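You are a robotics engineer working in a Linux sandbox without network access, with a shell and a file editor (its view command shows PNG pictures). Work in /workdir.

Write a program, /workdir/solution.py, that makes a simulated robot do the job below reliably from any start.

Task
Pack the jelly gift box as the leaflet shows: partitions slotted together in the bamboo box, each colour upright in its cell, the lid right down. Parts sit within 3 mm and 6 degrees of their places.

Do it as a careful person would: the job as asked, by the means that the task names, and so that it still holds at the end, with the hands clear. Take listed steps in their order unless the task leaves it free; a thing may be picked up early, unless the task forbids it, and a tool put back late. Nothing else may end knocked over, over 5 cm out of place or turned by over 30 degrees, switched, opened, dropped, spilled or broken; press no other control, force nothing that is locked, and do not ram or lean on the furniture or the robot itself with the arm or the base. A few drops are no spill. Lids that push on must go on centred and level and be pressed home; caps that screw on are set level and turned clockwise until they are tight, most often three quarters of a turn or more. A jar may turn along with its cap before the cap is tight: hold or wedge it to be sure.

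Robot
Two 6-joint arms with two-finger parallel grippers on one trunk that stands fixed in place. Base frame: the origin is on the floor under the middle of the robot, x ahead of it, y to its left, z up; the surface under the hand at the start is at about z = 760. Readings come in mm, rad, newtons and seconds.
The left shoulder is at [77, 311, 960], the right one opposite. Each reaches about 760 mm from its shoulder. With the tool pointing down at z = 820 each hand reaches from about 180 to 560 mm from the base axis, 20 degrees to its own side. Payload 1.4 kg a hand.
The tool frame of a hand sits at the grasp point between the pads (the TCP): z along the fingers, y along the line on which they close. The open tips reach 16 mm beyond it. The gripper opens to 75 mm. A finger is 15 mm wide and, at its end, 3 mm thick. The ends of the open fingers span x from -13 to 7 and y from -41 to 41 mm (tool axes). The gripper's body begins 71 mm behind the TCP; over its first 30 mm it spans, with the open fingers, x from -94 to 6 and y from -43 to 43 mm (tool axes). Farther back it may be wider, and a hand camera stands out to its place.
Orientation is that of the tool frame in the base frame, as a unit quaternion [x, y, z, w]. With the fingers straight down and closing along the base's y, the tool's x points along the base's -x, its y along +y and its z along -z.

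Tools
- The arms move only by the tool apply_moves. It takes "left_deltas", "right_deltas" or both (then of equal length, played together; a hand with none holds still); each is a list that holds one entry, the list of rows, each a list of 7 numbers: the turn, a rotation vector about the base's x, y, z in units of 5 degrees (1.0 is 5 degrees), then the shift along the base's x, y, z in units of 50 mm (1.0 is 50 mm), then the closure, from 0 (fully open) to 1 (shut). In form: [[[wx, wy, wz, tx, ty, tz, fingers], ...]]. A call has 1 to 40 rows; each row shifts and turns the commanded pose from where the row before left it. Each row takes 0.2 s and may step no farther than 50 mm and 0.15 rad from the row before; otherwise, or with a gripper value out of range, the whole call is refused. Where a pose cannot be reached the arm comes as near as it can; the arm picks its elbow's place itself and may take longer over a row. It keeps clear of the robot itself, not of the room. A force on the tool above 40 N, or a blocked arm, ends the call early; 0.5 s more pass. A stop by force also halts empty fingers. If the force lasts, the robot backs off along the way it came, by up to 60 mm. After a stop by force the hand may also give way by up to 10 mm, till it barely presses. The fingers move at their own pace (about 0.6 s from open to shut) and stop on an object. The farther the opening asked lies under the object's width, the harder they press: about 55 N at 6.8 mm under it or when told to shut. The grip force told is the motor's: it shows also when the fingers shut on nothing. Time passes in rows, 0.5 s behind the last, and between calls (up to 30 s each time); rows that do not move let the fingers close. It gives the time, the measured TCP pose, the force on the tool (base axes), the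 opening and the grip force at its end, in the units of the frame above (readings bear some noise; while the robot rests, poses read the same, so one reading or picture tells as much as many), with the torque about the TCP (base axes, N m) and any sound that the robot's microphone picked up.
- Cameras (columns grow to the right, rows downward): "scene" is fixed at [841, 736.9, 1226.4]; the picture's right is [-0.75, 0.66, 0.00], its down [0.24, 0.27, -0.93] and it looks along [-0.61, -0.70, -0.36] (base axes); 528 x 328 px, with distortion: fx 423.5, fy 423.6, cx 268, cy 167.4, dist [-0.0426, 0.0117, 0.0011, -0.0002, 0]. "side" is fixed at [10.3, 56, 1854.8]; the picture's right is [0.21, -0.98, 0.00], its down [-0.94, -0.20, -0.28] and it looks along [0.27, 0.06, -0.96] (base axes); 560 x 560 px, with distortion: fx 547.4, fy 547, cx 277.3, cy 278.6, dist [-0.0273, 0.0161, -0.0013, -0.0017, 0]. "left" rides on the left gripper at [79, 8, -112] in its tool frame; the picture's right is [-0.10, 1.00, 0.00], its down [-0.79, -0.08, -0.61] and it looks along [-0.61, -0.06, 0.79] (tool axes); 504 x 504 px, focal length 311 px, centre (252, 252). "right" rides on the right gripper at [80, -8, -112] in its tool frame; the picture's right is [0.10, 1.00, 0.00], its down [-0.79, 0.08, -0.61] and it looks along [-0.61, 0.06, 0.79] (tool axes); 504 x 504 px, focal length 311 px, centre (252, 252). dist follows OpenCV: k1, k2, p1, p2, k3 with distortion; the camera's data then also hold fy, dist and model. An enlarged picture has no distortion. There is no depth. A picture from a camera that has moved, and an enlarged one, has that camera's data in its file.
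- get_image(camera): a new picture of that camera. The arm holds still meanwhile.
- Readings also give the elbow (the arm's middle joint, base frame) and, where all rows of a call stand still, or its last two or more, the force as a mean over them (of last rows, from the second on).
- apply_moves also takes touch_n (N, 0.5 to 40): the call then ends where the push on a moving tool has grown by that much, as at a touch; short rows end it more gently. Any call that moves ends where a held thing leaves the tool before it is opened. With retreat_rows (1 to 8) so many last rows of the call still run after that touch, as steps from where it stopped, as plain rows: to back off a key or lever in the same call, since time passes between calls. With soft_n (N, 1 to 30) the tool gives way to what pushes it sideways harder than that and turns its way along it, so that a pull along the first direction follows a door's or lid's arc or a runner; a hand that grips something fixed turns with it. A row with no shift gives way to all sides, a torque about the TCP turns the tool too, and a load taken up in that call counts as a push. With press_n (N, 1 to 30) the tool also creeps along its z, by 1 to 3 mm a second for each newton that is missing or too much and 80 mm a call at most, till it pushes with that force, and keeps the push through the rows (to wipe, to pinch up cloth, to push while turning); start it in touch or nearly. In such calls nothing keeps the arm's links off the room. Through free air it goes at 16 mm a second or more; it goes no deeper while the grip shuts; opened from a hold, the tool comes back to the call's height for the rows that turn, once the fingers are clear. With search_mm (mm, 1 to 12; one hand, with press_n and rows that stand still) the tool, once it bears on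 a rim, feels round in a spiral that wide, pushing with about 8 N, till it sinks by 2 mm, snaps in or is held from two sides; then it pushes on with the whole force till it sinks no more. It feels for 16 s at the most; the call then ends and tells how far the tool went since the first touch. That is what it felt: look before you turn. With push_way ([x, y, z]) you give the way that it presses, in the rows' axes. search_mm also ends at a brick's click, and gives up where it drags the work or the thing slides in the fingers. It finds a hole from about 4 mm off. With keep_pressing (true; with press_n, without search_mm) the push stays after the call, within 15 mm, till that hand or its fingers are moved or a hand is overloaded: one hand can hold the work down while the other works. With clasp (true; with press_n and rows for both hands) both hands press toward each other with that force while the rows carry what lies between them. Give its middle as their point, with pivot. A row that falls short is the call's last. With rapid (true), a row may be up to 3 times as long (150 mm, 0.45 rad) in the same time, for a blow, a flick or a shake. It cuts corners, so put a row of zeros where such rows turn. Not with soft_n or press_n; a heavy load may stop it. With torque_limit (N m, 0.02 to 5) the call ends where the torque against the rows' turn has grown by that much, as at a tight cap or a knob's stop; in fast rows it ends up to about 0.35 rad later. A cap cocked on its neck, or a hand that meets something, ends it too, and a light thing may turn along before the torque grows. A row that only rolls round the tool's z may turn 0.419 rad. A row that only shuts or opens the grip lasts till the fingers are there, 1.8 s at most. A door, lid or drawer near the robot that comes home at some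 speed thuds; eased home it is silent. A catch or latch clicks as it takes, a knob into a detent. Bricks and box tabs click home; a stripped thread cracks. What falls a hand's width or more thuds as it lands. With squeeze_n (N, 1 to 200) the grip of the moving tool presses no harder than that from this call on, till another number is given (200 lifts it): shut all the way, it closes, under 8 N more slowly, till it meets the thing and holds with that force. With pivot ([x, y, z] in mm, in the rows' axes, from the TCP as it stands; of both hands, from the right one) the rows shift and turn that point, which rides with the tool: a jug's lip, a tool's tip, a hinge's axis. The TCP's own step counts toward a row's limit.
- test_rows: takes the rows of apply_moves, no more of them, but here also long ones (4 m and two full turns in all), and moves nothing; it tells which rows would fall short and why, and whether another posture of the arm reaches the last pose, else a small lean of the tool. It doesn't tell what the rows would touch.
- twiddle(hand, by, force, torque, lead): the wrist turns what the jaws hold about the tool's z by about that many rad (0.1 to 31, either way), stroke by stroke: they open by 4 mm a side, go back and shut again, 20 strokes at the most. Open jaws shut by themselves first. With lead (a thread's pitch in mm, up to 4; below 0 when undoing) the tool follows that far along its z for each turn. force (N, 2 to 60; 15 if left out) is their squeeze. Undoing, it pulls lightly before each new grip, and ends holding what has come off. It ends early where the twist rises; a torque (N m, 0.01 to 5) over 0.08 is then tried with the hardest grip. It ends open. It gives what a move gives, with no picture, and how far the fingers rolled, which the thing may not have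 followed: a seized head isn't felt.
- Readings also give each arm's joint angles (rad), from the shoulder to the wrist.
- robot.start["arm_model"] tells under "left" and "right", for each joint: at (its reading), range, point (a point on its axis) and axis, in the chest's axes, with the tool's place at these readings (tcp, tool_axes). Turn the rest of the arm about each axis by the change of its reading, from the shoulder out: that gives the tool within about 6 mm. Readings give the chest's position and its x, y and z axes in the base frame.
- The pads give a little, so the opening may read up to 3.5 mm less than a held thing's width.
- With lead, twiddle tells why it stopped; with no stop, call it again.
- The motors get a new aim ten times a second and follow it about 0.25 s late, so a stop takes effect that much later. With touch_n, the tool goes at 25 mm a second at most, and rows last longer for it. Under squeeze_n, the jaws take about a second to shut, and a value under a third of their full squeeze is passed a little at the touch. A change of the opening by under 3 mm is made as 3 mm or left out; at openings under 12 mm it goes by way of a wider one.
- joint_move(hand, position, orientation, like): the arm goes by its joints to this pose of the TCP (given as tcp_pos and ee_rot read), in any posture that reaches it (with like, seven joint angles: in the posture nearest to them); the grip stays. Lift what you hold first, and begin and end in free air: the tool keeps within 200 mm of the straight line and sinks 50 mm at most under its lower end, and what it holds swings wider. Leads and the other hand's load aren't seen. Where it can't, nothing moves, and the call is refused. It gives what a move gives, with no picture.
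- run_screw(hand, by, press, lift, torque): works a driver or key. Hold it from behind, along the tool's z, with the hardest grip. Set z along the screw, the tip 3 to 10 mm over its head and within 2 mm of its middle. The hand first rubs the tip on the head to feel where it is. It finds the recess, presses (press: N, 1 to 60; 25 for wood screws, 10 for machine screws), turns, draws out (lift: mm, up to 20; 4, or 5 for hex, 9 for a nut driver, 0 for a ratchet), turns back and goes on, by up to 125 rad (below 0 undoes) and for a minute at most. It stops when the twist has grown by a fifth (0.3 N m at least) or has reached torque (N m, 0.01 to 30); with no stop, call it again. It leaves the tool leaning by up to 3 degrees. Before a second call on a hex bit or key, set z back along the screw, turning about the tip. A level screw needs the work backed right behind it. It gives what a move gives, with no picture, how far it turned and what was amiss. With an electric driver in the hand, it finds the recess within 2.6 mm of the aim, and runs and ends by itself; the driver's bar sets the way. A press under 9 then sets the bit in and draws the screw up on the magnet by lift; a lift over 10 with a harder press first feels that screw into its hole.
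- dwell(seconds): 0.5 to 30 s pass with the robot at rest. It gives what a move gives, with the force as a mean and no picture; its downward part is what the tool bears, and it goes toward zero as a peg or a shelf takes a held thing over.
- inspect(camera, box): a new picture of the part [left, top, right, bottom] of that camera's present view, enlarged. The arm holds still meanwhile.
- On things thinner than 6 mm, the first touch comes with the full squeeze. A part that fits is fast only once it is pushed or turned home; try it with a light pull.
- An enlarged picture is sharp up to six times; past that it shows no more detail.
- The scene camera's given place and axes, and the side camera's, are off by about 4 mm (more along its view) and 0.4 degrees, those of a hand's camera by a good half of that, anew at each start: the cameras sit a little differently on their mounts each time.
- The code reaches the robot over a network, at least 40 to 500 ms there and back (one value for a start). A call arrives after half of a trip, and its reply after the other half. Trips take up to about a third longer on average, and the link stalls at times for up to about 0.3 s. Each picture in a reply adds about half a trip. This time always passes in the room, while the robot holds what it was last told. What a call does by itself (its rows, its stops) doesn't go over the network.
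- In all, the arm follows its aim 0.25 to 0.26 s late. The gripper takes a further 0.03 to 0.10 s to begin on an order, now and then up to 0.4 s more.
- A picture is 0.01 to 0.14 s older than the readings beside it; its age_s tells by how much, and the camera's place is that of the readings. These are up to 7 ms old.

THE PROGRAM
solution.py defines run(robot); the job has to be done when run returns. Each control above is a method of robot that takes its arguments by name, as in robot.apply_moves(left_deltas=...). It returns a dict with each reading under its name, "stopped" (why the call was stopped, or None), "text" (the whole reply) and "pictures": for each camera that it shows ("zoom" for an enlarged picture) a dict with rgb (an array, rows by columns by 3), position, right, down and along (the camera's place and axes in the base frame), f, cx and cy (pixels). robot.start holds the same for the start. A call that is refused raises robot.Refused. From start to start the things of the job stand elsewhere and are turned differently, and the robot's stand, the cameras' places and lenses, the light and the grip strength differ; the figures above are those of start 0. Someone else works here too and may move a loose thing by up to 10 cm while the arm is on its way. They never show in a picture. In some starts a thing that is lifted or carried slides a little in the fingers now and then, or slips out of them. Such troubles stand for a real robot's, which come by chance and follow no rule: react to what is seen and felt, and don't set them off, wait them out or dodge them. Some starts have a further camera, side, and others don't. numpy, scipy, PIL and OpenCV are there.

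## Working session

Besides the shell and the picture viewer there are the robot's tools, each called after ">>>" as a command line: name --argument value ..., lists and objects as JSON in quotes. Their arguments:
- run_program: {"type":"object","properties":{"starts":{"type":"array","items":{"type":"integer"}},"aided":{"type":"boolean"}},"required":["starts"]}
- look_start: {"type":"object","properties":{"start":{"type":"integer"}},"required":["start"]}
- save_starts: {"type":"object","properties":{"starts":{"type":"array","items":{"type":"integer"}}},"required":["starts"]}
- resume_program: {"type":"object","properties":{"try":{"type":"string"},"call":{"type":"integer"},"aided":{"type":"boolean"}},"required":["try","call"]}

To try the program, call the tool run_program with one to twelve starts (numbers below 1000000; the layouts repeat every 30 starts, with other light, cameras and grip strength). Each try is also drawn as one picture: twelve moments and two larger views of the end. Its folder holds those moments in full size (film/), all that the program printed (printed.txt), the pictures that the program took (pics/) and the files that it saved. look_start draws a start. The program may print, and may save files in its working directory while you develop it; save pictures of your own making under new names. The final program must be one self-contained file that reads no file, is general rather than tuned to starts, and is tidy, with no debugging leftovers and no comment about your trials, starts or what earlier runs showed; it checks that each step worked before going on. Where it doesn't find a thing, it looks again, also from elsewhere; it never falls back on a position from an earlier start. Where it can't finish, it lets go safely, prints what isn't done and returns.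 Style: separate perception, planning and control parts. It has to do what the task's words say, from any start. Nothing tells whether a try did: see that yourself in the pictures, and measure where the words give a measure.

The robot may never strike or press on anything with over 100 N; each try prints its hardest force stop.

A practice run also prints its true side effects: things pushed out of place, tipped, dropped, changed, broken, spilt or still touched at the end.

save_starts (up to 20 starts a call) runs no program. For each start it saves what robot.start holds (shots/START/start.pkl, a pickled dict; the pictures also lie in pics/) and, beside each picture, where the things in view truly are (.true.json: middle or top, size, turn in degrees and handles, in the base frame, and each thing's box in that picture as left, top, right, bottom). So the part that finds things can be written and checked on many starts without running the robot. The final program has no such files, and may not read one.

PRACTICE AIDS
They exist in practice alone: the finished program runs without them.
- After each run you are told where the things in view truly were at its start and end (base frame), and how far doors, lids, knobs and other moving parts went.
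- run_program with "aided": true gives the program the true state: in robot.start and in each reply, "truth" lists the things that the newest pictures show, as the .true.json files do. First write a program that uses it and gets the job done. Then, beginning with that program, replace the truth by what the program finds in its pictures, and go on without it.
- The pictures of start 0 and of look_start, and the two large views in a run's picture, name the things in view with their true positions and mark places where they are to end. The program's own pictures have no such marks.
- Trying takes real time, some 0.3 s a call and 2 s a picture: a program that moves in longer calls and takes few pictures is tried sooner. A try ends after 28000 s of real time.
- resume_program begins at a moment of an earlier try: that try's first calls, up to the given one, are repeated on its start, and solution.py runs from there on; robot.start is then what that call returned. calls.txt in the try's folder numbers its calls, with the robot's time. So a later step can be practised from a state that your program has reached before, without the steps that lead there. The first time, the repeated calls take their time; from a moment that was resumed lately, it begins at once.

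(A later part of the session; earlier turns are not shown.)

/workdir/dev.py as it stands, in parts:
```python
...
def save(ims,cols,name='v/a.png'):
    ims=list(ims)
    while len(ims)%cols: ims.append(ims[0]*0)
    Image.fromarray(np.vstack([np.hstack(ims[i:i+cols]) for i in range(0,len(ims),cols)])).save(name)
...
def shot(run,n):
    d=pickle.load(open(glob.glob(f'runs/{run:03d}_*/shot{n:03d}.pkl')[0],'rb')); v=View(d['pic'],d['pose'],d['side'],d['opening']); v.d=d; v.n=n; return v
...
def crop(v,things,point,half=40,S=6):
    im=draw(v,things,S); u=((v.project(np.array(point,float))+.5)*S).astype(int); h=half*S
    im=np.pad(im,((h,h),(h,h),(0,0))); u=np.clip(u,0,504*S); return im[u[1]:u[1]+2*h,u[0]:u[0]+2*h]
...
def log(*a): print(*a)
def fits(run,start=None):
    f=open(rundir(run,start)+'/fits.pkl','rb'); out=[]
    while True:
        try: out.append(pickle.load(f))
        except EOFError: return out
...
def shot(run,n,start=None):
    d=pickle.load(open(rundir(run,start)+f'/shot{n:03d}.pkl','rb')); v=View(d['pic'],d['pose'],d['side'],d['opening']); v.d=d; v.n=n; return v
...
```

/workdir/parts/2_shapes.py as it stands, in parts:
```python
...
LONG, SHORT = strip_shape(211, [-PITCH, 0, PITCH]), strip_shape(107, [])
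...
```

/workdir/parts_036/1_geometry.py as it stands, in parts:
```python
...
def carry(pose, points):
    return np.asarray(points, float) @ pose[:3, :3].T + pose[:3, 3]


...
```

```bash
cd /workdir; python rep.py 41 | sed -E 's/\(slid \[[^]]*\]\) ?/s/g; s/\|(red|pur|gre|ora) s*([01]\.[0-9])\/0\.[0-9] //g; s/L-?[0-9.]+,-?[0-9.]+ //g' | cut -c1-620
```

```text
start71 177 pics cal66:1.21 |lon cal66:1.60 0.1/0.9 |sho 0.2/0.6 |sho 0.1/0.9 |sho 0.1/1.0 |red 165.8/0.0 |red1 1.2/0.1 |pur 156.2/0.0 |pur1 0.5/0.1 |gre 116.1/0.0 |gre1 0.6/0.1 |ora 104.6/0.0 |ora1 0.8/0.1 |ora 73.0/0.0 |ora1 0.4/0.1 |lid 1.0/1.0
     moved: #015 clear lid [-25.  17.   0.]; #016 bamboo box [-48.  -2.   0.]
start72 140 pics cal66:0.92 |lon cal66:1.13 0.1/1.2 |sho 0.1/0.7 |sho 0.1/0.3 |sho 0.1/0.7 |lid 1.0/0.4
     moved: #016 bamboo box [-134.   -3.    0.]
start73 145 pics cal66:0.90 |lon 0.0/0.8 |sho 0.3/1.0 |sho 0.1/0.5 |sho 0.1/0.5 |red 165.2/0.0 |red1 1.2/0.2 |pur 156.7/0.0 |pur1 1.1/0.2 |gre 117.5/0.0 |gre1 0.6/0.1 |lid 1.2/1.2
start75 145 pics cal66:0.98 |lon cal66:1.17 0.1/0.8 |sho [EVENT unseen] [EVENT unseen] [EVENT unseen] [EVENT unseen] 0.3/0.7 |sho s[EVENT unseen] 0.1/0.6 |sho 0.2/1.1 |lid 0.3/0.8
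     moved: #015 bamboo box [-7.  0.  1.]; #016 bamboo box [-90.  -4.  -1.]
start76 174 pics cal66:0.96 |lon cal66:1.11 0.0/1.1 |sho 0.4/1.2 |sho 0.1/0.4 |sho 0.1/0.3 |red 164.5/0.1 |red1 0.8/0.1 |pur 157.1/0.1 |pur1 0.5/0.2 |gre s116.7/0.1 |gre1 0.8/0.1 |ora 104.6/0.1 |ora1 s0.8/0.1 |ora sss73.7/0.1 |ora1 0.7/0.0 |lid 1.0/1.1
     moved: #016 bamboo box [-51.   8.   0.]
start77 138 pics cal66:0.80 |lon cal66:1.28 0.1/1.1 |sho s0.3/0.9 |sho 0.1/0.8 |sho 0.2/0.6 |ora <orange cup is not where it was> |ora1 1.5/0.1 |lid 3.2/2.5
     moved: #016 bamboo box [-122.    7.    0.]
start78 145 pics cal66:0.74 |lon cal66:1.32 0.1/1.1 |sho ss0.2/1.0 |sho 0.1/0.2 |sho 0.1/0.3 |lid 1.6/2.2
     moved: #016 bamboo box [-152.   -8.    0.]
start79 116 pics cal66:0.78 |lon 0.1/0.6 |sho 0.3/0.9 |sho 0.1/0.4 |sho 0.1/0.8 |lid s1.1/0.6
start92 157 pics cal66:1.00 |lon 0.2/1.2 |sho 0.3/0.8 |sho 0.1/0.5 |sho 0.0/0.8 |red 165.0/0.0 |red1 0.6/0.2 |pur s156.4/0.0 |pur1 0.7/0.2 |gre 116.6/0.0 |gre1 1.1/0.1 |lid 1.3/0.9
     moved: #017 clear lid [18.  1.  0.]; #017 partition board [19.  0.  0.]
start95 175 pics cal65:0.75 |lon <box was not where it had been> |lon1 cal66:0.90 0.1/1.1 |sho 0.2/0.8 |sho 0.2/1.0 |sho 0.1/0.9 |red 164.7/0.1 |red1 1.3/0.1 |pur 156.7/0.1 |pur1 1.2/0.1 |gre 117.3/0.1 |gre1 1.0/0.1 |lid 0.5/1.6
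     moved: #014 bamboo box [-71.  15.   0.]; #017 bamboo box [-82. -10.   0.]
start104 173 pics cal66:0.87 |lon cal66:1.00 0.1/1.2 |sho 0.1/0.8 |sho 0.1/0.4 |sho 0.1/0.2 |red 164.2/0.0 |red1 0.5/0.0 |pur 155.2/0.1 |pur1 s1.7/0.1 |gre 116.8/0.0 |gre1 0.8/0.1 |lid [EVENT stop stopped in row 4 (right hand): the held thing left the tool; the commanded pose is now the measured one [-16.6   2.9  -2.2] [ 533.3 -366.6  886.3  178.4    0.8 -179.7]] <right arm stopped: stopped in row 4 (right hand): held thing> [EVENT lost lid 0.0 [ 537.7 -365.2  837.5   -0.6    0.8  -89.6]] <While backing off: lid is not in hand> |lid1 |lid2 2.8/1.9
     moved: #016 bamboo box [-110.   -4.    0.]
start105 138 pics cal66:0.87 |lon cal66:0.99 0.1/0.9 |sho s0.4/1.0 |sho 0.0/0.8 |sho 0.1/0.8 |pur <purple cup is not where it was> |pur1 1.9/0.2 |lid 0.9/1.1
     moved: #016 bamboo box [-127.   -4.    0.]
```

```bash
cd /workdir && awk '/===== short partition 0/,/===== red/' runs/041_start75/log.txt | grep -v "stroke\|BOX" | cut -c1-150 | head -48; python - <<'E'
from dev import *
import re
L=open('runs/041_start75/log.txt').read()
N=[int(x) for x in re.findall(r'#(\d+) SHORT[^\n]*\nEVENT unseen',L)]
ims=[]
for n in N[:6]:
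    v=shot(41,n,75); f=[f for f in fits(41,75) if f[0]==n and f[1]=='SHORT'][0]
    ims.append(crop(v,[(SHORT,f[2])],carry(f[2],(0,0,20)),110,2))
save(ims,3)
E
```

```text
===== short partition 0
    #38 SHORT [ 391.7 -194.   766.     0.    -0.   -87.5] 1.00 50 err [ 2.7 11.  -0. ] yaw -90.0 tilt 0 ['0.86', '0.83']
    #38 SHORT [ 358.1 -195.3  766.2    0.    -0.   -87.6] 1.00 50 err [3.1 8.7 0.2] yaw -90.0 tilt 0 ['0.87', '0.75']
    #38 SHORT [ 324.6 -196.8  766.2    0.    -0.   -87.6] 1.00 50 err [3.6 7.2 0.2] yaw -90.0 tilt 0 ['0.86', '0.83']
    #39 SHORT [ 391.6 -195.8  766.1   -0.    -0.    92.3] 1.00 41 err [2.6 9.2 0.1] yaw -90.0 tilt 0 ['0.89']
at grip [0.9 0.5 0.8] lean 0
gripped 2.0 [-0.9  0.2  0.4]
    #40 SHORT [402.9 127.1 842.9  -0.5   5.2   6.4] 1.00 0 err [-8.1 12.2  6.9] yaw -176.0 tilt 5 ['0.65']
    #40 SHORT [402.9 127.1 842.9  -0.5   5.2   6.4] 1.00 0 err [-8.1 12.2  6.9] yaw -176.0 tilt 5 ['0.65']
EVENT unseen
held moved [0. 0. 0. 0. 0. 0.]
levelled [ 0.  -0.4 -8.1] [-1.2 -2.7  5.4] [-0.  -0.  -2.3 -0.2  0.2 -0. ]
    #41 SHORT [395.9 116.1 795.7  -0.2   0.3   6.7] 1.00 0 err [-5.  13.1  3.7] yaw -176.0 tilt 0 ['0.67']
    #41 SHORT [396.  116.1 795.7  -0.2   0.3   6.7] 1.00 0 err [-4.9 13.2  3.7] yaw -176.0 tilt 0 ['0.67']
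EVENT unseen
held moved [0. 0. 0. 0. 0. 0.]
line up 15.7 [-11.  -11.5  26.4  -0.5  -0.3   0.3]
    #42 SHORT [403.6 127.6 799.2  -0.6   5.6   6.4] 1.00 0 err [-6.3 13.7  3.2] yaw -176.0 tilt 6 ['0.63']
    #42 SHORT [403.6 127.6 799.2  -0.6   5.6   6.4] 1.00 0 err [-6.3 13.7  3.2] yaw -176.0 tilt 6 ['0.63']
EVENT unseen
held moved [-0.  0.  0.  0.  0.  0.]
line up 2.3 [-2.7 -1.5 30.9 -0.3  5.  -0.3]
    #43 SHORT [405.3 128.5 799.9  -0.4   5.3   6.5] 1.00 0 err [-5.7 13.5  3.8] yaw -176.0 tilt 5 ['0.65']
    #43 SHORT [405.3 128.5 799.9  -0.4   5.3   6.5] 1.00 0 err [-5.7 13.5  3.8] yaw -176.0 tilt 5 ['0.65']
EVENT unseen
held moved [0. 0. 0. 0. 0. 0.]
line up 0.8 [-0.9 -0.6 31.8 -0.1  4.7 -0.1]
lowered [-0.4 -0.6  2.6  0.1  6.1  1.5] [0.  0.2 1.8]
lowered [ 2.4  0.7  5.1  7.6 -5.4 -6.4] [-4.2 -4.7  0.8]
lowered [ 1.1 -0.8  5.9  2.4 -0.6  2.6] [ 9.2 12.5 -2.2]
lowered [ 0.3 -0.5 -3.8  3.4  9.5  5.2] [ 0.9 -1.2  4.7]
    #44 SHORT [408.8 131.4 766.1   0.4  -0.5   6.1] 1.00 50 err [-6.3 15.4  1.1] yaw -176.0 tilt 0 
seated 0.3 0.7 [ 0.  -0.  -0.1  0.2 -0.6  0. ]
===== short partition 0
    #45 SHORT [ 358.3 -196.8  766.2    0.    -0.   -87.6] 1.00 50 err [3.3 7.2 0.2] yaw -90.0 tilt 0 ['0.86', '0.83']
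    #45 SHORT [ 324.8 -197.8  766.2    0.    -0.   -87.7] 1.00 50 err [3.8 6.2 0.2] yaw -90.0 tilt 0 ['0.84', '0.85']
    #46 SHORT [ 357.2 -195.7  766.4   -0.    -0.    92.4] 0.84 32 err [2.2 8.3 0.4] yaw -90.0 tilt 0 ['0.87']
at grip [ 1.  -0.5  0.2] lean 0
gripped 2.0 [-0.1 -0.1  0.3]
    #47 SHORT [413.   78.4 842.2  -0.9   5.1   6. ] 1.00 0 err [-5.1 12.6  4.1] yaw -177.0 tilt 5 ['0.89']
held moved [-1. -0.  0.  0.  0. -0.]
levelled [ 0.1 -1.2 -9.1] [1.4 0.9 7. ] [ 0.   0.  -3.2  0.2 -0.  -0. ]
    #48 SHORT [403.4  65.4 791.7  -0.2   0.3   6.2] 1.00 0 err [-2.5 12.5  1.7] yaw -176.0 tilt 1 ['0.97']
held moved [ 2.2 -0.  -0.   0.   0.  -0. ]
line up 17.3 [-12.1 -12.8  25.8  -0.3   0.2   0.2]
    #49 SHORT [413.3  79.6 796.8  -0.3   5.    6.1] 1.00 0 err [-2.8 13.7  0.8] yaw -176.0 tilt 5 ['0.45']
    #49 SHORT [413.3  79.6 796.8  -0.3   5.    6.1] 1.00 0 err [-2.8 13.7  0.8] yaw -176.0 tilt 5 ['0.45']
EVENT unseen
```

View /workdir/v/a.png

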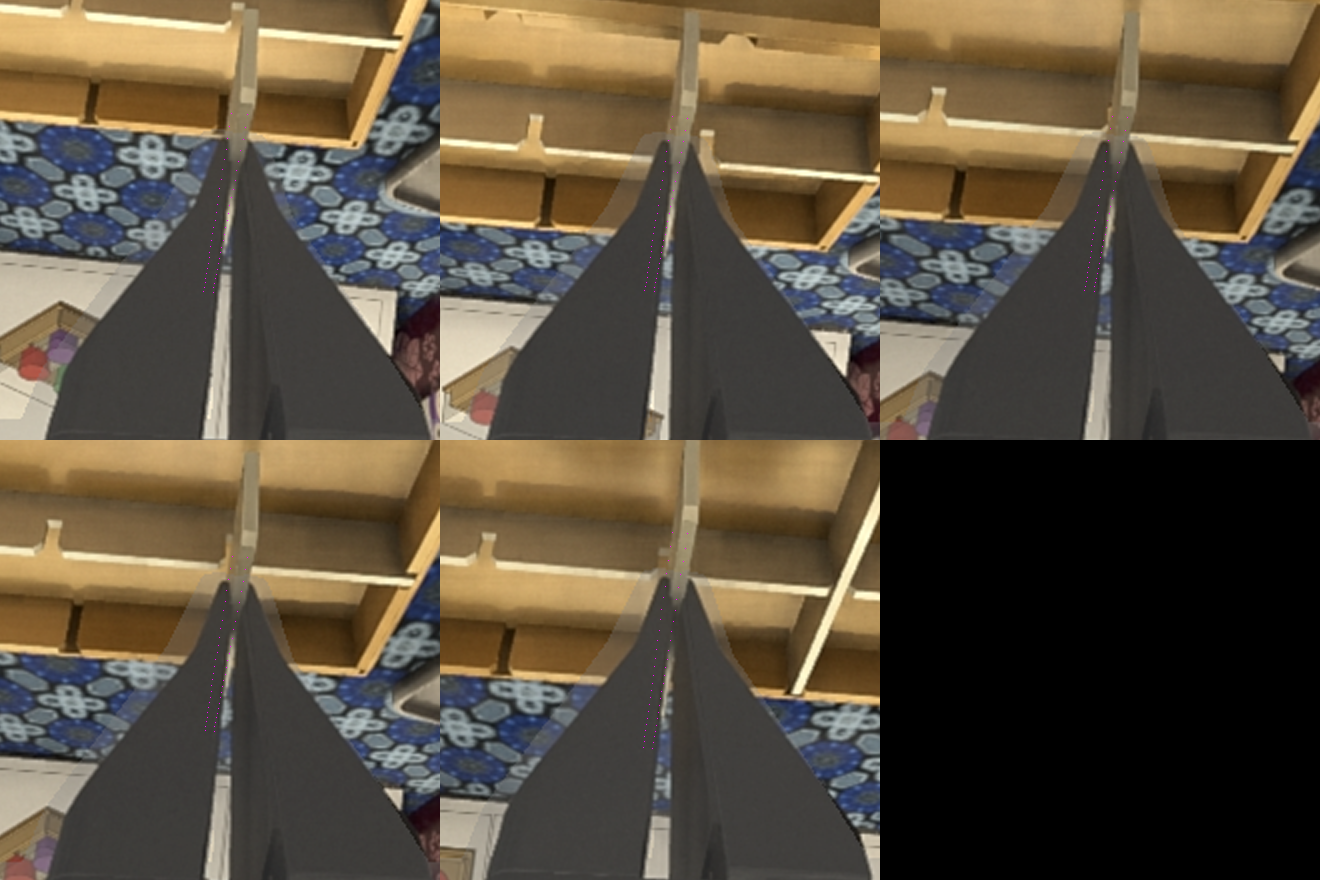

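```bash
cd /workdir && ls && wc -l parts/*.py && cat parts/6_job.py
```

```text
an1.py
an2.py
an3.py
an4.py
an5.py
an6.py
an7.py
an8.py
an9.py
arm0.py
body.pkl
build.py
dev.py
devhooks.py
drop.py
e1.py
e2.py
e3.py
e5.py
e6.py
e7.py
e8.py
ed.py
exp2.py
exp3.py
exp4.py
fit7.pkl
g1.py
g2.py
g3.py
kin.py
leaf.py
m.py
mkresume.py
mont.py
p1.py
p2.py
p3.py
parts
parts_022
parts_027
parts_031
parts_035
parts_036
pics
reach.py
rep.py
runs
s1.py
s2.py
s3.py
s4.py
s5.py
s6.py
s7.py
sh.py
shots
solution.py
start0
t1.py
t2.py
t3.py
t4.py
t5.py
t6.py
t7.py
u1.py
u10.py
u11.py
u2.py
u3.py
u4.py
u5.py
u6.py
u7.py
u8.py
u9.py
v
vis0.py
x1.py
  139 parts/1_geometry.py
  163 parts/2_shapes.py
  421 parts/3_perception.py
  258 parts/4_planning.py
  177 parts/5_control.py
  499 parts/6_job.py
 1657 total


# ======================================================================================
# The job
# ======================================================================================

# For each kind of part: where it is looked for first, from the box's first place, and the
# height of what it stands on.
STORES = {LONG: (-100, -270, BOARD), SHORT: (-140, -270, BOARD), LID: (30, -270, BOARD), CUP: (-75, 260, TRAY)}

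# Views to search from: how far aside of that place they aim, their swing and their pitch in degrees.
SURVEYS = [((0, 0), 0, 0), ((-40, 0), 60, 0), ((50, 0), -20, 0), ((-40, 0), -60, 0), ((-50, 0), 20, 20),
           ((60, 90), 0, 0), ((60, -90), 0, 0), ((-60, 90), 0, 0), ((-60, -90), 0, 0)]

# How uncertain a part's pose is: where it was spotted, in the hand, and where it was set in.
ON_THE_TABLE = {LONG: spread(3, 3, 2, 0.3, 0.3, 1), SHORT: spread(3, 3, 2, 0.3, 0.3, 1),
                CUP: spread(3, 3, 2, 0.3, 0.3, 0.1), LID: spread(3, 3, 2, 1.5, 1.5, 1)}
IN_THE_HAND = {LONG: spread(1.5, 1.5, 1, 0.5, 0.5, 0.7), SHORT: spread(1.5, 1.5, 1, 0.5, 0.5, 0.7),
               CUP: spread(2, 2, 0.02, 0.3, 0.5, 0.1), LID: spread(2, 2, 1, 2, 1, 2)}
AFTER_A_SLIP = {LONG: spread(3, 1.5, 3, 0.5, 5, 0.7), SHORT: spread(3, 1.5, 3, 0.5, 5, 0.7),
                CUP: spread(4, 2, 3, 1, 5, 0.1), LID: spread(5, 5, 5, 6, 3, 4)}
IN_THE_BOX = {LONG: spread(0.3, 0.3, 3, 1, 2, 0.2), SHORT: spread(0.3, 0.3, 3, 1, 3, 0.3),
              CUP: spread(3, 3, 0.5, 1, 1, 0.1), LID: spread(1, 1, 3, 2, 2, 1)}
ATTEMPTS = 8


class Job:
    def __init__(self, robot):
        self.left, self.right = Arm(robot, "left"), Arm(robot, "right")
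        self.arm = None             # the arm at work; the other one is parked
        self.box = Thing("box", BOX)
        self.home = None            # where the box stood at first
        self.todo, self.packed = packing_list(), []
        self.load = None            # the part in the hand
        self.held = None            # its pose in the hand
        self.unseen = 0             # in how many pictures it was not made out
        self.strays = {CUP: [], LID: []}    # the places where such things slipped out
        self.crowded = False        # whether the board has yet to be led away from the robot
        self.near = None            # the handiest place for the box
        self.pulls = 0              # how often the box was pulled toward it

    # ---- Arms and looks ----

    def park(self, arm):
        side = 1 if arm is self.left else -1
        arm.travel(hand_pose((280, 400 * side, TABLE + 190), -0.2 * side, 5 * DEG))

    def use(self, arm):
        if arm is not self.arm:
            self.park(self.left if arm is self.right else self.right)
            self.arm = arm

    def arms_for(self, part):
        return [self.left, self.right] if part.shape is CUP else [self.right, self.left]

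    def look_at(self, point, distance, swing=0.0, pitch_degrees=0):
        pose = viewpoint(self.arm, np.r_[point[:2], TABLE + 20], distance, swing, pitch_degrees)
        if pose is None:
            return None
        self.arm.travel(pose)
        return self.arm.look()

    # ---- The box ----

    def contents(self):
        cups = [part for part in self.packed if part.shape is CUP and part.stop is not None]
        return [Thing(cup.name, CUP, self.box.pose @ cup.seat) for cup in cups]

    def free_cells(self, part):
        """Where a cup may stand for a while, when it has to change hands."""
        return [other.seat for other in self.todo[::-1] if other.shape is part.shape is CUP and other is not part]

    def like_box(self, pose):
        """Of the two poses in which the box looks the same, the one nearer to the last."""
        turned = self.box.pose is not None and abs(wrap(yaw_of(pose) - yaw_of(self.box.pose))) > np.pi / 2
        return pose @ flat(0, 0, 0, np.pi * turned)

    def find_box(self):
        last = [] if self.box.pose is None else [self.box.pose[:2, 3]]
        for point in last + [(460, -40), (520, 40), (400, -120), (400, 60), (540, -140), (320, 0)]:
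            view = self.look_at(point, 330)
            pose = view and spot_box(view, point, 0.6, self.contents())
            if pose is not None:
                self.box.pose = at_height(levelled(self.like_box(pose)), TABLE)
                return
        raise Trouble("the box was not found")

    def track_box(self, view, others=()):
        """Brings the box's pose up to date from a close view of it."""
        guess, others = at_height(levelled(self.box.pose), TABLE), self.contents() + list(others)
        pose = refit(view, self.box.shape, guess, spread(4, 4, 2, 0.4, 0.4, 2), others, reach=16)
        if pose is None:
            self.find_box()
            raise Trouble("the box was not where it had been")
        self.box.pose = pose

    def sight_box(self, arm, count):
        self.use(arm)
        sightings = []
        for pose in calibration_views(arm.chain, self.box.pose, count):
            if arm.reaches(pose):
                arm.travel(pose)
                view = arm.look()
                seen = spot_box(view, self.box.pose[:2, 3], 0.75)
                if seen is not None:
                    sightings.append((arm, arm.reading, arm.slack, inv(view.pose) @ self.like_box(seen)))
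        return sightings

    def calibrate(self):
        """Looks at the box from many postures, to learn where hands and cameras truly are."""
        arms = [self.right, self.left]
        for count in (6, 7, 9, 11):
            self.use(self.right)
            self.find_box()
            sightings = [sighting for arm in arms for sighting in self.sight_box(arm, count)]
            while min(sum(sighting[0] is arm for sighting in sightings) for arm in arms) >= 5:
                pose, errors, misses = calibrate(arms, sightings, self.box.pose)
                log("calibrated", *[sum(s[0] is arm for s in sightings) for arm in arms], show(pose), misses, "%.2f" % np.sqrt(np.mean(misses ** 2))) #DEV
                if misses.max() < 4:
                    self.box.pose = pose
                    for arm in arms:
                        arm.correct(errors[arm])
                    return
                del sightings[misses.argmax()]
        raise Trouble("the looks at the box do not agree")

    def box_is_handy(self):
        return all(at_ease(self.arms_for(part)[0], part.shape, self.box.pose @ part.seat) for part in self.todo)

    def pull_box(self, goal):
        """Pinches the box's end wall and slides the box over the table."""
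        arm = self.right
        self.use(arm)
        arm.grip(26)
        for grip in BOX_GRIPS:
            if arm.reaches(at_height(self.box.pose @ grip, TRANSIT), goal @ grip):
                break
        else:
            raise Trouble("the box is out of reach")
        arm.travel(raised(self.box.pose @ grip, 45))
        self.track_box(arm.look())
        self.descend(self.box.pose @ grip)
        arm.grip(0, 40)
        log("box pinched", arm.opening) #DEV
        if 4 < arm.opening < 9:
            arm.slide(at_height(goal, self.box.pose[2, 3]) @ grip, 5)
            self.box.pose = arm.pose @ inv(grip)
        arm.grip(26)
        arm.lift(35)

    def bring_box_near(self):
        """Pulls the box to where both arms reach all its cells, unless it is there or holds cups."""
        while self.pulls < 3 and not self.contents() and norm(self.near[:2, 3] - self.box.pose[:2, 3]) > 45:
            if self.box_is_handy():
                break
            self.pulls += 1
            self.pull_box(self.near)
            self.calibrate()

    # ---- Taking a part ----

    def search(self, part, first_view=0):
        """Looks for things of a part's shape. Gives those that it sees, view by view."""
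        self.use(self.arms_for(part)[0])
        for point in self.strays.get(part.shape, []):
            views = [self.look_at(point, 300, (swing + 15 * first_view) * DEG) for swing in (-40, 30)]
            things = all(views) and spot_fallen(views, part.shape, point, self.contents())
            log("fallen", [(t.colour, show(t.pose)) for t in things or []]) #DEV
            if things:
                yield things
        *store, z = STORES[part.shape]
        for aside, swing, pitch in SURVEYS[first_view:] + SURVEYS[:first_view]:
            point = self.home + store + aside
            view = self.look_at(point, 320, swing * DEG, pitch)
            things = view and spot(view, part.shape, point, 170, z, [self.box])
            if things:
                yield sorted(things, key=lambda thing: norm(thing.pose[:2, 3] - self.box.pose[:2, 3]))

    def fetch(self, part, attempt):
        """Finds a part and takes it."""
        arms = self.arms_for(part)
        self.use(arms[0])
        self.arm.grip(HANDLING[part.shape].opening)
        for things in self.search(part, attempt % 4):
            places = [thing.pose for thing in things if thing.colour == part.colour]
            transfer = places and plan_route(arms, part, places, self.box.pose, self.free_cells(part), things)
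            if transfer:
                return self.pick(part, transfer)
        raise Trouble("no %s was found within reach" % part.name)

    def descend(self, pose):
        self.arm.settle(raised(pose, 16), 2.0, tries=3)
        self.arm.slide(pose, 3)
        if -self.arm.lag[2] > 6:
            raise Trouble("the hand does not get down to its grip")

    def look_closely(self, part, transfer):
        """The exact pose of a part that the hand is about to take."""
        doubt = (ON_THE_TABLE if part.stop is None or part.shape is CUP else IN_THE_BOX)[part.shape]
        start = leaned(transfer.start, transfer.lean)
        self.arm.travel(approach(start, transfer.grip))
        for back in (-20, None):
            view, guess, cups = self.arm.look(), transfer.start, []
            if part.shape is CUP:
                guess, cups = nearest_cup(view, guess, part.colour)
            pose = track(view, part.shape, guess, (doubt, 12))
            if pose is not None and (part.colour is None or cup_colour(view, pose) in (part.colour, None)):
                if part.stop is None and not fingers_fit(pose, cups):
                    raise Trouble("another cup stands in the fingers' way")
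                return pose
            if back:
                self.arm.slide(raised(approach(start, transfer.grip, back), 15), 10)
        raise Trouble("the %s is not where it was" % part.name)

    def pick(self, part, transfer):
        arm, grip, handling = transfer.arm, transfer.grip, HANDLING[part.shape]
        self.use(arm)
        arm.grip(handling.release if self.box.covers(transfer.start[:3, 3], 0) else handling.opening)
        part.pose = self.look_closely(part, transfer)
        self.descend(leaned(part.pose, transfer.lean) @ grip)
        log("at grip", arm.lag[:3], "lean", transfer.lean) #DEV
        arm.grip(0, handling.squeeze)
        log("gripped", arm.opening, arm.lag[:3]) #DEV
        self.held = inv(grip)
        self.held[[0, 2], 3] = (inv(arm.pose) @ leaned(part.pose, transfer.lean))[[0, 2], 3]
        self.load, self.unseen, part.stop = part, 0, transfer.stop
        if part.origin is None:
            part.origin = part.pose
        self.check_hold()
        if self.crowded:
            self.lead_board(22)
        arm.lift(30, 4)
        self.check_hold()

    def shorts_are_crowded(self):
        """Whether a short partition stands too close to the robot's body to be taken."""
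        for shorts in islice(self.search(Thing("short partition", SHORT)), 4):
            close = [short.pose for short in shorts if short.pose[0, 3] < 340]
            if any(suited(self.arm, SHORT, pose, HANDLING[SHORT].grips[1], lean=12) is None for pose in close):
                return True
            if len(shorts) == 3:
                break
        return False

    def lead_board(self, distance):
        """Slides the board away from the robot, by the long partition that stands in it."""
        arm, start, pushed = self.arm, self.arm.pose, 0
        self.crowded = False
        while pushed < 2.5 * distance and (gone := arm.pose[0, 3] - start[0, 3]) < distance - 2:
            pushed += min(distance - gone, 12)
            arm.slide(flat(pushed, 0, 0) @ start, 3)
            log("board shift", pushed, arm.lag[:3], arm.force) #DEV
        arm.slide(flat(arm.pose[0, 3] - start[0, 3] - 3, 0, 0) @ start, 3)
        self.load.origin = arm.pose @ self.held

    def note_loss(self, part, pose):
        part.stop = None
        if part.shape in self.strays:
            self.strays[part.shape].insert(0, pose[:2, 3])

    def check_hold(self):
        least, most = HANDLING[self.load.shape].widths
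        if not least < self.arm.opening < most:
            part, self.load = self.load, None
            self.note_loss(part, self.arm.pose @ self.held)
            log("EVENT lost", part.name, self.arm.opening, show(self.arm.pose @ self.held)) #DEV
            self.arm.grip(HANDLING[part.shape].release)
            raise Trouble("the %s is not in the hand" % part.name)

    def track_load(self, view):
        """Brings the pose of the part in the hand up to date."""
        shape, guess = self.load.shape, self.arm.pose @ self.held
        pose = track(view, shape, guess, (IN_THE_HAND[shape], 8), (AFTER_A_SLIP[shape], 24))
        if pose is None:
            self.unseen += 1
            if self.unseen == 1 and shape in (CUP, LID):
                raise Trouble("the %s is not seen in the hand" % self.load.name)
            log("EVENT unseen") #DEV
            pose = guess                            # the fingers' opening tells that it is still there
        log("held moved", show(inv(self.held) @ inv(self.arm.pose) @ pose)) #DEV
        self.load.pose, self.held = pose, inv(self.arm.pose) @ pose

    def look_at_load(self):
        self.check_hold()
        view = self.arm.look()
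        self.track_load(view)
        self.track_box(view, [self.load])

    # ---- Setting it in ----

    def carry_over(self):
        """Carries the load over its place. Gives that place, turned as the load will sit in it."""
        arm, part, handling = self.arm, self.load, HANDLING[self.load.shape]
        for part.stop in [part.stop] + self.free_cells(part):
            seat = suited(arm, part.shape, self.box.pose @ part.stop, inv(self.held), room=0.35)
            if seat is not None:
                break
        else:
            raise Trouble("the seat of the %s is out of reach" % part.name)
        above = at_height(seat @ handling.hover, handling.carry_height) @ inv(self.held)
        back = flat(above[0, 3] - arm.pose[0, 3], 0, 0) @ at_height(arm.pose, above[2, 3])
        if part.shape is LID and back[0, 3] < arm.pose[0, 3] - 30 and arm.reaches(back):
            arm.travel(back, back[2, 3])
        arm.travel(above, above[2, 3])
        return inv(self.box.pose) @ seat

    def line_up(self, seat, within):
        """Brings the load to its hover, by eye."""
        arm, part = self.arm, self.load
        half = part.shape.corners[:, 0].max()
        for attempt in range(6):
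            self.look_at_load()
            goal = self.box.pose @ seat @ HANDLING[part.shape].hover @ inv(self.held)
            ends = carry(self.held, [(-half, 0, 0), (half, 0, 0)])
            log("line up %.1f" % arm.miss(goal, ends), show(inv(self.box.pose @ seat) @ part.pose)) #DEV
            if arm.miss(goal, ends) < within + 0.15 * attempt:
                return
            arm.settle(goal, within, ends, tries=4)
        raise Trouble("the %s does not come to rest over its seat" % part.name)

    def lower(self, pose, step, allowed):
        """Slides the load to a pose. If it stays too high even when urged on, it is held up."""
        self.arm.slide(pose @ inv(self.held), step)
        if -self.arm.lag[2] > allowed - 1:
            self.arm.urge(4)
        log("lowered", self.arm.lag * [1, 1, 1, 1e3, 1e3, 1e3], self.arm.force) #DEV
        self.check_hold()
        if -self.arm.lag[2] > allowed:
            raise Trouble("the %s is held up" % self.load.name)

    def level_load(self, seat):
        """Rests a partition on top of the box in a light grip. It turns level in the fingers,
        and its height in them, which its hand's camera hardly sees, is known."""
        arm, part = self.arm, self.load
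        self.look_at_load()
        rest = resting_place(arm, part.shape, self.box.pose @ seat, inv(self.held))
        arm.settle(raised(rest, 12) @ inv(self.held), 1.3, tries=4)
        arm.slide(raised(rest, -1) @ inv(self.held), 2)
        arm.grip(0, 8)
        arm.slide(raised(rest, -6) @ inv(self.held), 1)
        arm.grip(0, HANDLING[part.shape].squeeze)
        level = at_height(levelled(arm.pose @ self.held), rest[2, 3])
        log("levelled", arm.lag[:3], arm.force, show(inv(arm.pose @ self.held) @ level)) #DEV
        self.held = inv(arm.pose) @ level
        arm.lift(15, 3)

    def slot_in(self, seat, attempt):
        """One end goes into its groove first and feels for its back, then the other end follows."""
        self.level_load(seat)
        seat = seat @ flat((0, 0, -1.5, 1.5)[attempt % 4], 0, 0)
        self.line_up(seat, 0.9)
        shape, seat = self.load.shape, self.box.pose @ seat
        self.lower(seat @ entry(shape, -1.25, 17.5, 26.5), 2, 3)
        self.lower(seat @ entry(shape, 2.5, 17.5, 26.5), 1, 4)
        self.lower(seat @ entry(shape, 2.5, 12, 12), 2, 5)
        self.lower(seat @ entry(shape, 2, -4, -4), 2, 8)

    def stand_in(self, seat):
        """Once the cup stands on the floor its height is known, and a look tells its place exactly."""
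        for attempt in range(4):
            self.line_up(seat, 1.0)
            self.lower(raised(self.box.pose @ seat, -4), 1.5, 12)
            view = self.arm.look()
            self.track_box(view, [Thing("cup", CUP, self.arm.pose @ self.held)])
            guess = self.box.pose @ at_height(inv(self.box.pose) @ self.arm.pose @ self.held, FLOOR)
            self.held = inv(self.arm.pose) @ guess
            self.track_load(view)
            log("standing", show(inv(self.box.pose @ seat) @ self.load.pose)) #DEV
            if offset(self.load, self.box.pose @ seat)[0] < 1.2 + 0.2 * attempt:
                return
            self.arm.lift(10, 3)

    def cover(self, seat):
        self.line_up(seat, 1.0)
        self.lower(raised(self.box.pose @ seat, -8), 2, 14)

    def let_go(self):
        self.arm.grip(HANDLING[self.load.shape].release)
        self.load = None
        self.arm.lift(35, 4)

    def set_in(self, attempt):
        seat = self.carry_over()
        if self.load.shape is CUP:
            self.stand_in(seat)
        elif self.load.shape is LID:
            self.cover(seat)
        else:
            self.slot_in(seat, attempt)
        self.let_go()

    def inspect(self, part, within):
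        """Looks from the side at a part that was set in. Gives whether it sits in its seat.
        The lid is centred by the box's walls once it is down, so its height is what counts."""
        stop = self.box.pose @ part.stop
        across = wrap(yaw_of(stop) + np.pi / 2 - bearing(self.arm.chain, stop[:3, 3]), np.pi) * (part.shape is not CUP)
        for swing, pitch in ((0, 15), (30, 0), (-30, 30)):
            view = self.look_at(stop[:3, 3], 290 if part.shape is LID else 220, across + swing * DEG, pitch)
            if view:
                self.track_box(view, [Thing(part.name, part.shape, stop)])
                part.pose = refit(view, part.shape, self.box.pose @ part.stop, IN_THE_BOX[part.shape], (), 12)
                if part.pose is not None:
                    aside, high = offset(part, self.box.pose @ part.seat)
                    log("seated %.1f %.1f" % (aside, high), show(inv(self.box.pose @ part.seat) @ part.pose)) #DEV
                    return aside < (5 if part.shape is LID else within) and high < 2.5
        self.note_loss(part, stop)
        raise Trouble("the %s is not in the box" % part.name)

    def retake(self, part):
        """Takes hold of a part that is in the box, but not yet in its seat."""
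        transfer = plan_route(self.arms_for(part), part, [part.pose], self.box.pose)
        if transfer is None:
            raise Trouble("the %s cannot be taken again" % part.name)
        self.pick(part, transfer)

    def back_off(self):
        try:
            self.arm.lift(25, 4)
            if self.load:
                self.check_hold()
        except Trouble as trouble:
            print("While backing off:", trouble)

    def put_back(self):
        """Sets the load down where it was first taken from."""
        arm, part, grip = self.arm, self.load, inv(self.held)
        place = min(turnings(arm.chain, part.shape, part.origin), key=lambda option: twist(arm.chain, option @ grip))
        above = at_height(place, HANDLING[part.shape].carry_height) @ grip
        arm.travel(above, above[2, 3])
        arm.settle(raised(place, 16) @ grip, 1.5)
        arm.slide(raised(place, -2) @ grip, 2)
        part.stop = None
        self.let_go()

    def withdraw(self):
        """Leaves the hands empty and clear of the work."""
        try:
            if self.load:
                self.put_back()
            if self.arm:
                self.park(self.arm)
        except Trouble as trouble:
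            print("While withdrawing:", trouble)

    # ---- The steps in their order ----

    def pack(self, part):
        for attempt in range(ATTEMPTS):
            try:
                log("=====", part.name, attempt) #DEV
                if part.stop is None:
                    self.bring_box_near()
                    self.fetch(part, attempt)
                if part.shape is LID and self.strays[LID]:      # its fall may have shifted the cups
                    self.strays[LID].clear()
                    self.put_back()
                    self.check_cups()
                    continue
                if self.load:
                    self.set_in(attempt)
                if self.inspect(part, 2.2 + 0.1 * attempt):
                    return
                self.retake(part)
            except Trouble as trouble:
                print("Trying again:", trouble)
                self.back_off()
        raise Trouble("the %s could not be packed" % part.name)

    def check_cups(self):
        for part in self.packed:
            if part.shape is CUP:
                self.pack(part)

    def run(self):
        self.calibrate()
        self.home = self.box.pose[:2, 3].copy()
        partitions = next(self.search(self.todo[0]), None)
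        if partitions is None:
            raise Trouble("the long partition was not found")
        self.near = near_place(partitions[0].pose)
        self.crowded = self.shorts_are_crowded()
        while self.todo:
            if self.todo[0].shape is LID:
                self.check_cups()
            part = self.todo[0]
            self.pack(part)
            self.packed.append(self.todo.pop(0))
            if part.shape in (LONG, SHORT):
                self.box.shape = self.box.shape.joined(part.shape, part.seat)


def run(robot):
    job = Job(robot)
    try:
        job.run()
    except (Trouble, robot.Refused) as trouble:
        print("Stopped:", trouble)
        print("Not packed:", ", ".join(part.name for part in job.todo))
    job.withdraw()
```

```bash
cd /workdir && cat parts/1_geometry.py parts/2_shapes.py
```

```text
"""Packs the jelly gift box: partitions, then cups by colour, then the lid.

Lengths are in mm and angles in radians, unless a name says degrees. A pose is a 4x4 matrix.
The parts of this file: geometry, shapes, perception, planning, control, and the job itself.
"""
from dataclasses import dataclass
from functools import cache
from itertools import islice

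import cv2
import numpy as np
from numpy.linalg import inv, norm
from scipy.optimize import least_squares
from scipy.spatial import ConvexHull
from scipy.spatial.transform import Rotation

DEG = np.pi / 180
TABLE = 760.0


class Trouble(Exception):
    """A step did not come out as planned."""


# ======================================================================================
# Geometry
# ======================================================================================

def frame(rotation=np.eye(3), origin=(0, 0, 0)):
    pose = np.eye(4)
    pose[:3, :3], pose[:3, 3] = rotation, origin
    return pose


def turn(vector):
    return cv2.Rodrigues(np.asarray(vector, float))[0]


def flat(x, y, z, yaw=0.0):
    """A pose that is turned about the vertical only."""
    return frame(turn([0, 0, yaw]), (x, y, z))


def nudge(step):
    """The pose of a shift (first three numbers) and a rotation vector (last three)."""
    return frame(turn(step[3:]), step[:3])


def raised(pose, height):
    return flat(0, 0, height) @ pose


def at_height(pose, z):
    return raised(pose, z - pose[2, 3])


def carry(pose, points):
    return np.asarray(points, float) @ pose[:3, :3].T + pose[:3, 3]


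def gap(goal, start):
    """The shift and the rotation vector that lead from start to goal, in their common frame."""
    rotation = cv2.Rodrigues(goal[:3, :3] @ start[:3, :3].T)[0].ravel()
    return np.concatenate([goal[:3, 3] - start[:3, 3], rotation])


def between(start, goal, part):
    step = gap(goal, start) * part
    return frame(turn(step[3:]) @ start[:3, :3], start[:3, 3] + step[:3])


def wrap(angle, period=2 * np.pi):
    return (angle + period / 2) % period - period / 2


def yaw_of(pose):
    return np.arctan2(pose[1, 0], pose[0, 0])


def tilt_of(pose):
    return np.arccos(np.clip(pose[2, 2], -1, 1))


def levelled(pose):
    return flat(*pose[:3, 3], yaw_of(pose))


def unit(vectors):
    return vectors / (norm(vectors, axis=-1, keepdims=True) + 1e-12)


def hand_pose(point, yaw=0.0, pitch=0.0):
    """Fingers down. At yaw 0 they close along y, with the camera on the -x side; a positive
    pitch swings their tips away from that side."""
    return frame(turn([0, 0, yaw]) @ turn([0, np.pi - pitch, 0]), point)


class Chain:
    """The kinematics of one arm."""

    JOINTS = [0, 1, 3, 4, 5, 6]
    ELBOW, LEAST_BEND = 2, 0.52         # a straighter arm strays from its readings

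    def __init__(self, start, side):
        model, chest = start["arm_model"][side], np.array(start["chest position"])
        self.zero = np.array(model["at"])[self.JOINTS]
        self.limits = np.array(model["range"])[self.JOINTS]
        self.limits[self.ELBOW, 0] = self.LEAST_BEND
        self.points = np.array(model["point"])[self.JOINTS] + chest
        self.axes = unit(np.array(model["axis"])[self.JOINTS])
        axes = Rotation.from_matrix(np.array(model["tool_axes"]).T).as_matrix()
        self.tool = frame(axes, model["tcp"] + chest)

    def links(self, joints):
        """The tool's pose, and each joint's axis and a point on it."""
        rotation, shift, axes, points = np.eye(3), np.zeros(3), [], []
        for axis, point, angle in zip(self.axes, self.points, joints - self.zero):
            axes.append(rotation @ axis)
            points.append(rotation @ point + shift)
            rotation = rotation @ turn(axis * angle)
            shift = points[-1] - rotation @ point
        return frame(rotation, shift) @ self.tool, np.array(axes), np.array(points)

    def pose(self, joints):
        return self.links(joints)[0]

    def solve(self, goal, joints):
        """The joints for a pose, searched from the given ones, and how far they miss it."""
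        scale = np.array([1, 1, 1, 200, 200, 200.0])
        for _ in range(25):
            pose, axes, points = self.links(joints)
            error = gap(goal, pose) * scale
            miss = norm(error)
            if miss < 0.01:
                break
            slope = np.c_[np.cross(axes, pose[:3, 3] - points), axes] * scale
            step = np.linalg.solve(slope @ slope.T + (0.01 + 2 * miss) * np.eye(6), slope @ error)
            joints = np.clip(joints + step * min(1, 0.4 / np.abs(step).max()), *self.limits.T)
        return joints, miss


# ======================================================================================
# Shapes: what the things look like. Each has its origin in the middle of its foot.
# ======================================================================================

FLOOR = 5.0             # the box's floor, over its foot
RIM = 27.0
PITCH = 52.0            # from cell to cell
CUP_HEIGHT = 38.0
STRIP_HEIGHT = 22.0
LID_HEIGHT = 45.3
BOARD = TABLE + 6
TRAY = TABLE + 4

# How an edge shows: only against the background; also as a crease; as the border of a
# coloured face; as a thin bright line; as any strong change of colour.
OUTLINE, CREASE, BORDER, LINE, STEP = range(5)


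def block(x, y, z):
    return np.array([[a, b, c] for a in x for b in y for c in z], float)


def circle(radius, z, count):
    angle = np.arange(count) * 2 * np.pi / count
    return np.c_[radius * np.cos(angle), radius * np.sin(angle), np.full(count, z)]


def segment(kind, start, end, inward=(0, 0, 0), spacing=4.0):
    """Samples of a straight edge, as rows of kind, point, direction and the face's side."""
    start, end = np.array(start, float), np.array(end, float)
    count = max(1, int(norm(end - start) / spacing))
    return [np.r_[kind, start + (end - start) * (i + 0.5) / count, unit(end - start), inward]
            for i in range(count)]


def hoop(kind, radius, z, count):
    return [np.r_[kind, p, -p[1] / radius, p[0] / radius, 0, 0, 0, 0] for p in circle(radius, z, count)]


class Shape:
    """Convex solids that hide what is behind them, and edges to look for in a picture."""

    def __init__(self, solids, edges, outline=None, face=None, proof=(0.65, 6)):
        self.solids, self.edges = solids, np.array(edges)
        self.outline, self.face = outline, face     # the colour channels in which the edges show
        self.proof = proof                          # the share and the number of samples that a fit needs
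        self.corners = np.vstack(solids)
        planes = [np.unique(ConvexHull(solid).equations.round(5), axis=0) for solid in solids]
        most = max(map(len, planes))
        self.planes = np.array([np.resize(p, (most, 4)) for p in planes])
        self.kind, (self.points, self.along, self.inward) = self.edges[:, 0], np.hsplit(self.edges[:, 1:], 3)

    def joined(self, other, pose):
        """This shape with another one fixed to it."""
        spin = frame(pose[:3, :3])
        edges = np.c_[other.kind, carry(pose, other.points), carry(spin, other.along), carry(spin, other.inward)]
        solids = self.solids + [carry(pose, solid) for solid in other.solids]
        return Shape(solids, np.vstack([self.edges, edges]), self.outline, other.face, self.proof)

    def hides(self, eye, points, grown=-0.02):
        """Which points are out of the eye's sight (all in this shape's frame)."""
        normals = self.planes[..., :3].reshape(-1, 3).T
        size = (len(points),) + self.planes.shape[:2]
        room = grown - self.planes[..., 3] - (points @ normals).reshape(size)
        rate = (unit(eye - points) @ normals).reshape(size)
        rate[np.abs(rate) < 1e-9] = 1e-9
        enter = np.where(rate < 0, room / rate, 0.3).max(2)
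        leave = np.where(rate > 0, room / rate, 1e9).min(2)
        return (np.maximum(enter, 0.3) < leave).any(1)


def box_shape():
    """A flange, four walls, and liners that leave grooves between them."""
    flange, outer, inner = (115, 63), (109.6, 57.6), (102.5, 50.5)
    solids, edges = [block((-115, 115), (-63, 63), (2.3, 4.7))], []
    for axis, grooves in ((0, [-PITCH, 0, PITCH]), (1, [0])):
        for sign in (1, -1):
            def at(along, out, z):
                return [along, sign * out, z] if axis == 0 else [sign * out, along, z]

            wall, face = outer[1 - axis], inner[1 - axis]
            profile = [(face + 3.2, 5.4), (wall, 5.4), (wall, 24.1), (wall - 2, RIM), (face + 3.2, RIM)]
            solids.append([at(a, out, z) for a in (1 - outer[axis], outer[axis] - 1) for out, z in profile])
            for size, inset, z in ((flange, 0, 4.7), (flange, 0, 2.3), (outer, 0, 24.1), (outer, 2, RIM)):
                half, out = size[axis] - 4, size[1 - axis] - inset
                edges += segment(OUTLINE, at(-half, out, z), at(half, out, z), spacing=5)
            cuts = [-inner[axis] - 2] + grooves + [inner[axis] + 2]
            for left, right in zip(cuts, cuts[1:]):
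                a, b = left + 2, right - 2
                bevel_a, bevel_b = 2 * (left in grooves), 2 * (right in grooves)
                profile = [(a, 5.4), (b, 5.4), (b, RIM - bevel_b), (b - bevel_b, RIM),
                           (a + bevel_a, RIM), (a, RIM - bevel_a)]
                solids.append([at(u, out, z) for out in (face, face + 3.2) for u, z in profile])
                edges += segment(CREASE, at(a + 3, face, RIM), at(b - 3, face, RIM), spacing=5)
    return Shape([np.array(s, float) for s in solids], edges, outline="wood", proof=(0.6, 40))


def strip_shape(length, slots):
    """A partition. Its top face, broken by the slots that open upward, is the brightest part."""
    half, top, low = length / 2, STRIP_HEIGHT, 10.7
    solids, edges = [block((-half, half), (-1.5, 1.5), (0, low))], []
    cuts = [-half - 2] + slots + [half + 2]
    for left, right in zip(cuts, cuts[1:]):
        a, b = left + 2, right - 2
        profile = [(a, low if left in slots else 0), (a, top - (3 if left in slots else 2)), (a + 2, top),
                   (b - 2, top), (b, top - (3 if right in slots else 2)), (b, low if right in slots else 0)]
        solids.append(np.array([[x, y, z] for x, z in profile for y in (-1.5, 1.5)]))
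        for side in (-1, 1):
            edges += segment(BORDER, (a + 3, 1.5 * side, top), (b - 3, 1.5 * side, top), (0, -side, 0))
    return Shape(solids, edges, face="pale")


def cup_shape(edges, proof):
    solids = [np.vstack([circle(14.5, 0, 16), circle(16, 36, 16)]),
              np.vstack([circle(17.5, 36.5, 16), circle(17.5, CUP_HEIGHT, 16)])]
    return Shape(solids, edges, face="white", proof=proof)


def lid_shape():
    """The lid is clear: only its ribbon and its bow show, and hide what is behind them."""
    solids, edges = [block((-24, 24), (-10, 10), (LID_HEIGHT, 67))], []
    for end in (-1, 1):
        profile = [(10 * end, LID_HEIGHT), (60.5 * end, LID_HEIGHT), (62.3 * end, LID_HEIGHT - 2), (62.3 * end, 1)]
        for a, b in zip(profile, profile[1:]):
            solids.append(np.array([[x, y - end * t, z - t / 2] for x in (-5.9, 5.9) for y, z in (a, b)
                                    for t in (0, 0.3)]))
            edges += segment(OUTLINE, (-4.5, *b), (4.5, *b), spacing=1.5)
            for x in (-5.9, 5.9):
                edges += segment(OUTLINE, (x, *a), (x, *b))
    return Shape(solids, edges, outline="red", proof=(0.5, 20))


BOX, LID = box_shape(), lid_shape()
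CUP = cup_shape(hoop(LINE, 15.3, CUP_HEIGHT, 60), (0.65, 12))       # known by the ring printed on its top
SHINY_CUP = cup_shape(hoop(STEP, 17.7, CUP_HEIGHT, 60), (0.8, 12))  # known by its rim, when glare hides the ring
LONG, SHORT = strip_shape(211, [-PITCH, 0, PITCH]), strip_shape(107, [])


@dataclass(eq=False)
class Thing:
    name: str
    shape: Shape
    pose: np.ndarray = None     # where it was last seen
    seat: np.ndarray = None     # where it belongs, in the box's frame
    colour: str = None
    stop: np.ndarray = None     # where in the box it is, or is being taken to
    origin: np.ndarray = None   # where it was first taken from

    def covers(self, point, margin):
        """Whether a point lies over this thing's footprint."""
        return (np.abs(carry(inv(self.pose), point)[:2]) < self.shape.corners[:, :2].max(0) + margin).all()


def packing_list():
    """The leaflet's steps. Seen from above, the box's x runs along its rows from left to right."""
    rows = {PITCH / 2: ("purple", "orange", "green", "red"), -PITCH / 2: ("red", "green", "orange", "purple")}
    parts = [Thing("long partition", LONG, seat=flat(0, 0, FLOOR))]
    parts += [Thing("short partition", SHORT, seat=flat(x, 0, FLOOR, np.pi / 2)) for x in (-PITCH, 0, PITCH)]
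    parts += [Thing(row[i] + " cup", CUP, seat=flat((i - 1.5) * PITCH, y, FLOOR), colour=row[i])
              for i in (3, 2, 1, 0) for y, row in rows.items()]
    return parts + [Thing("lid", LID, seat=flat(0, 0, FLOOR))]
```

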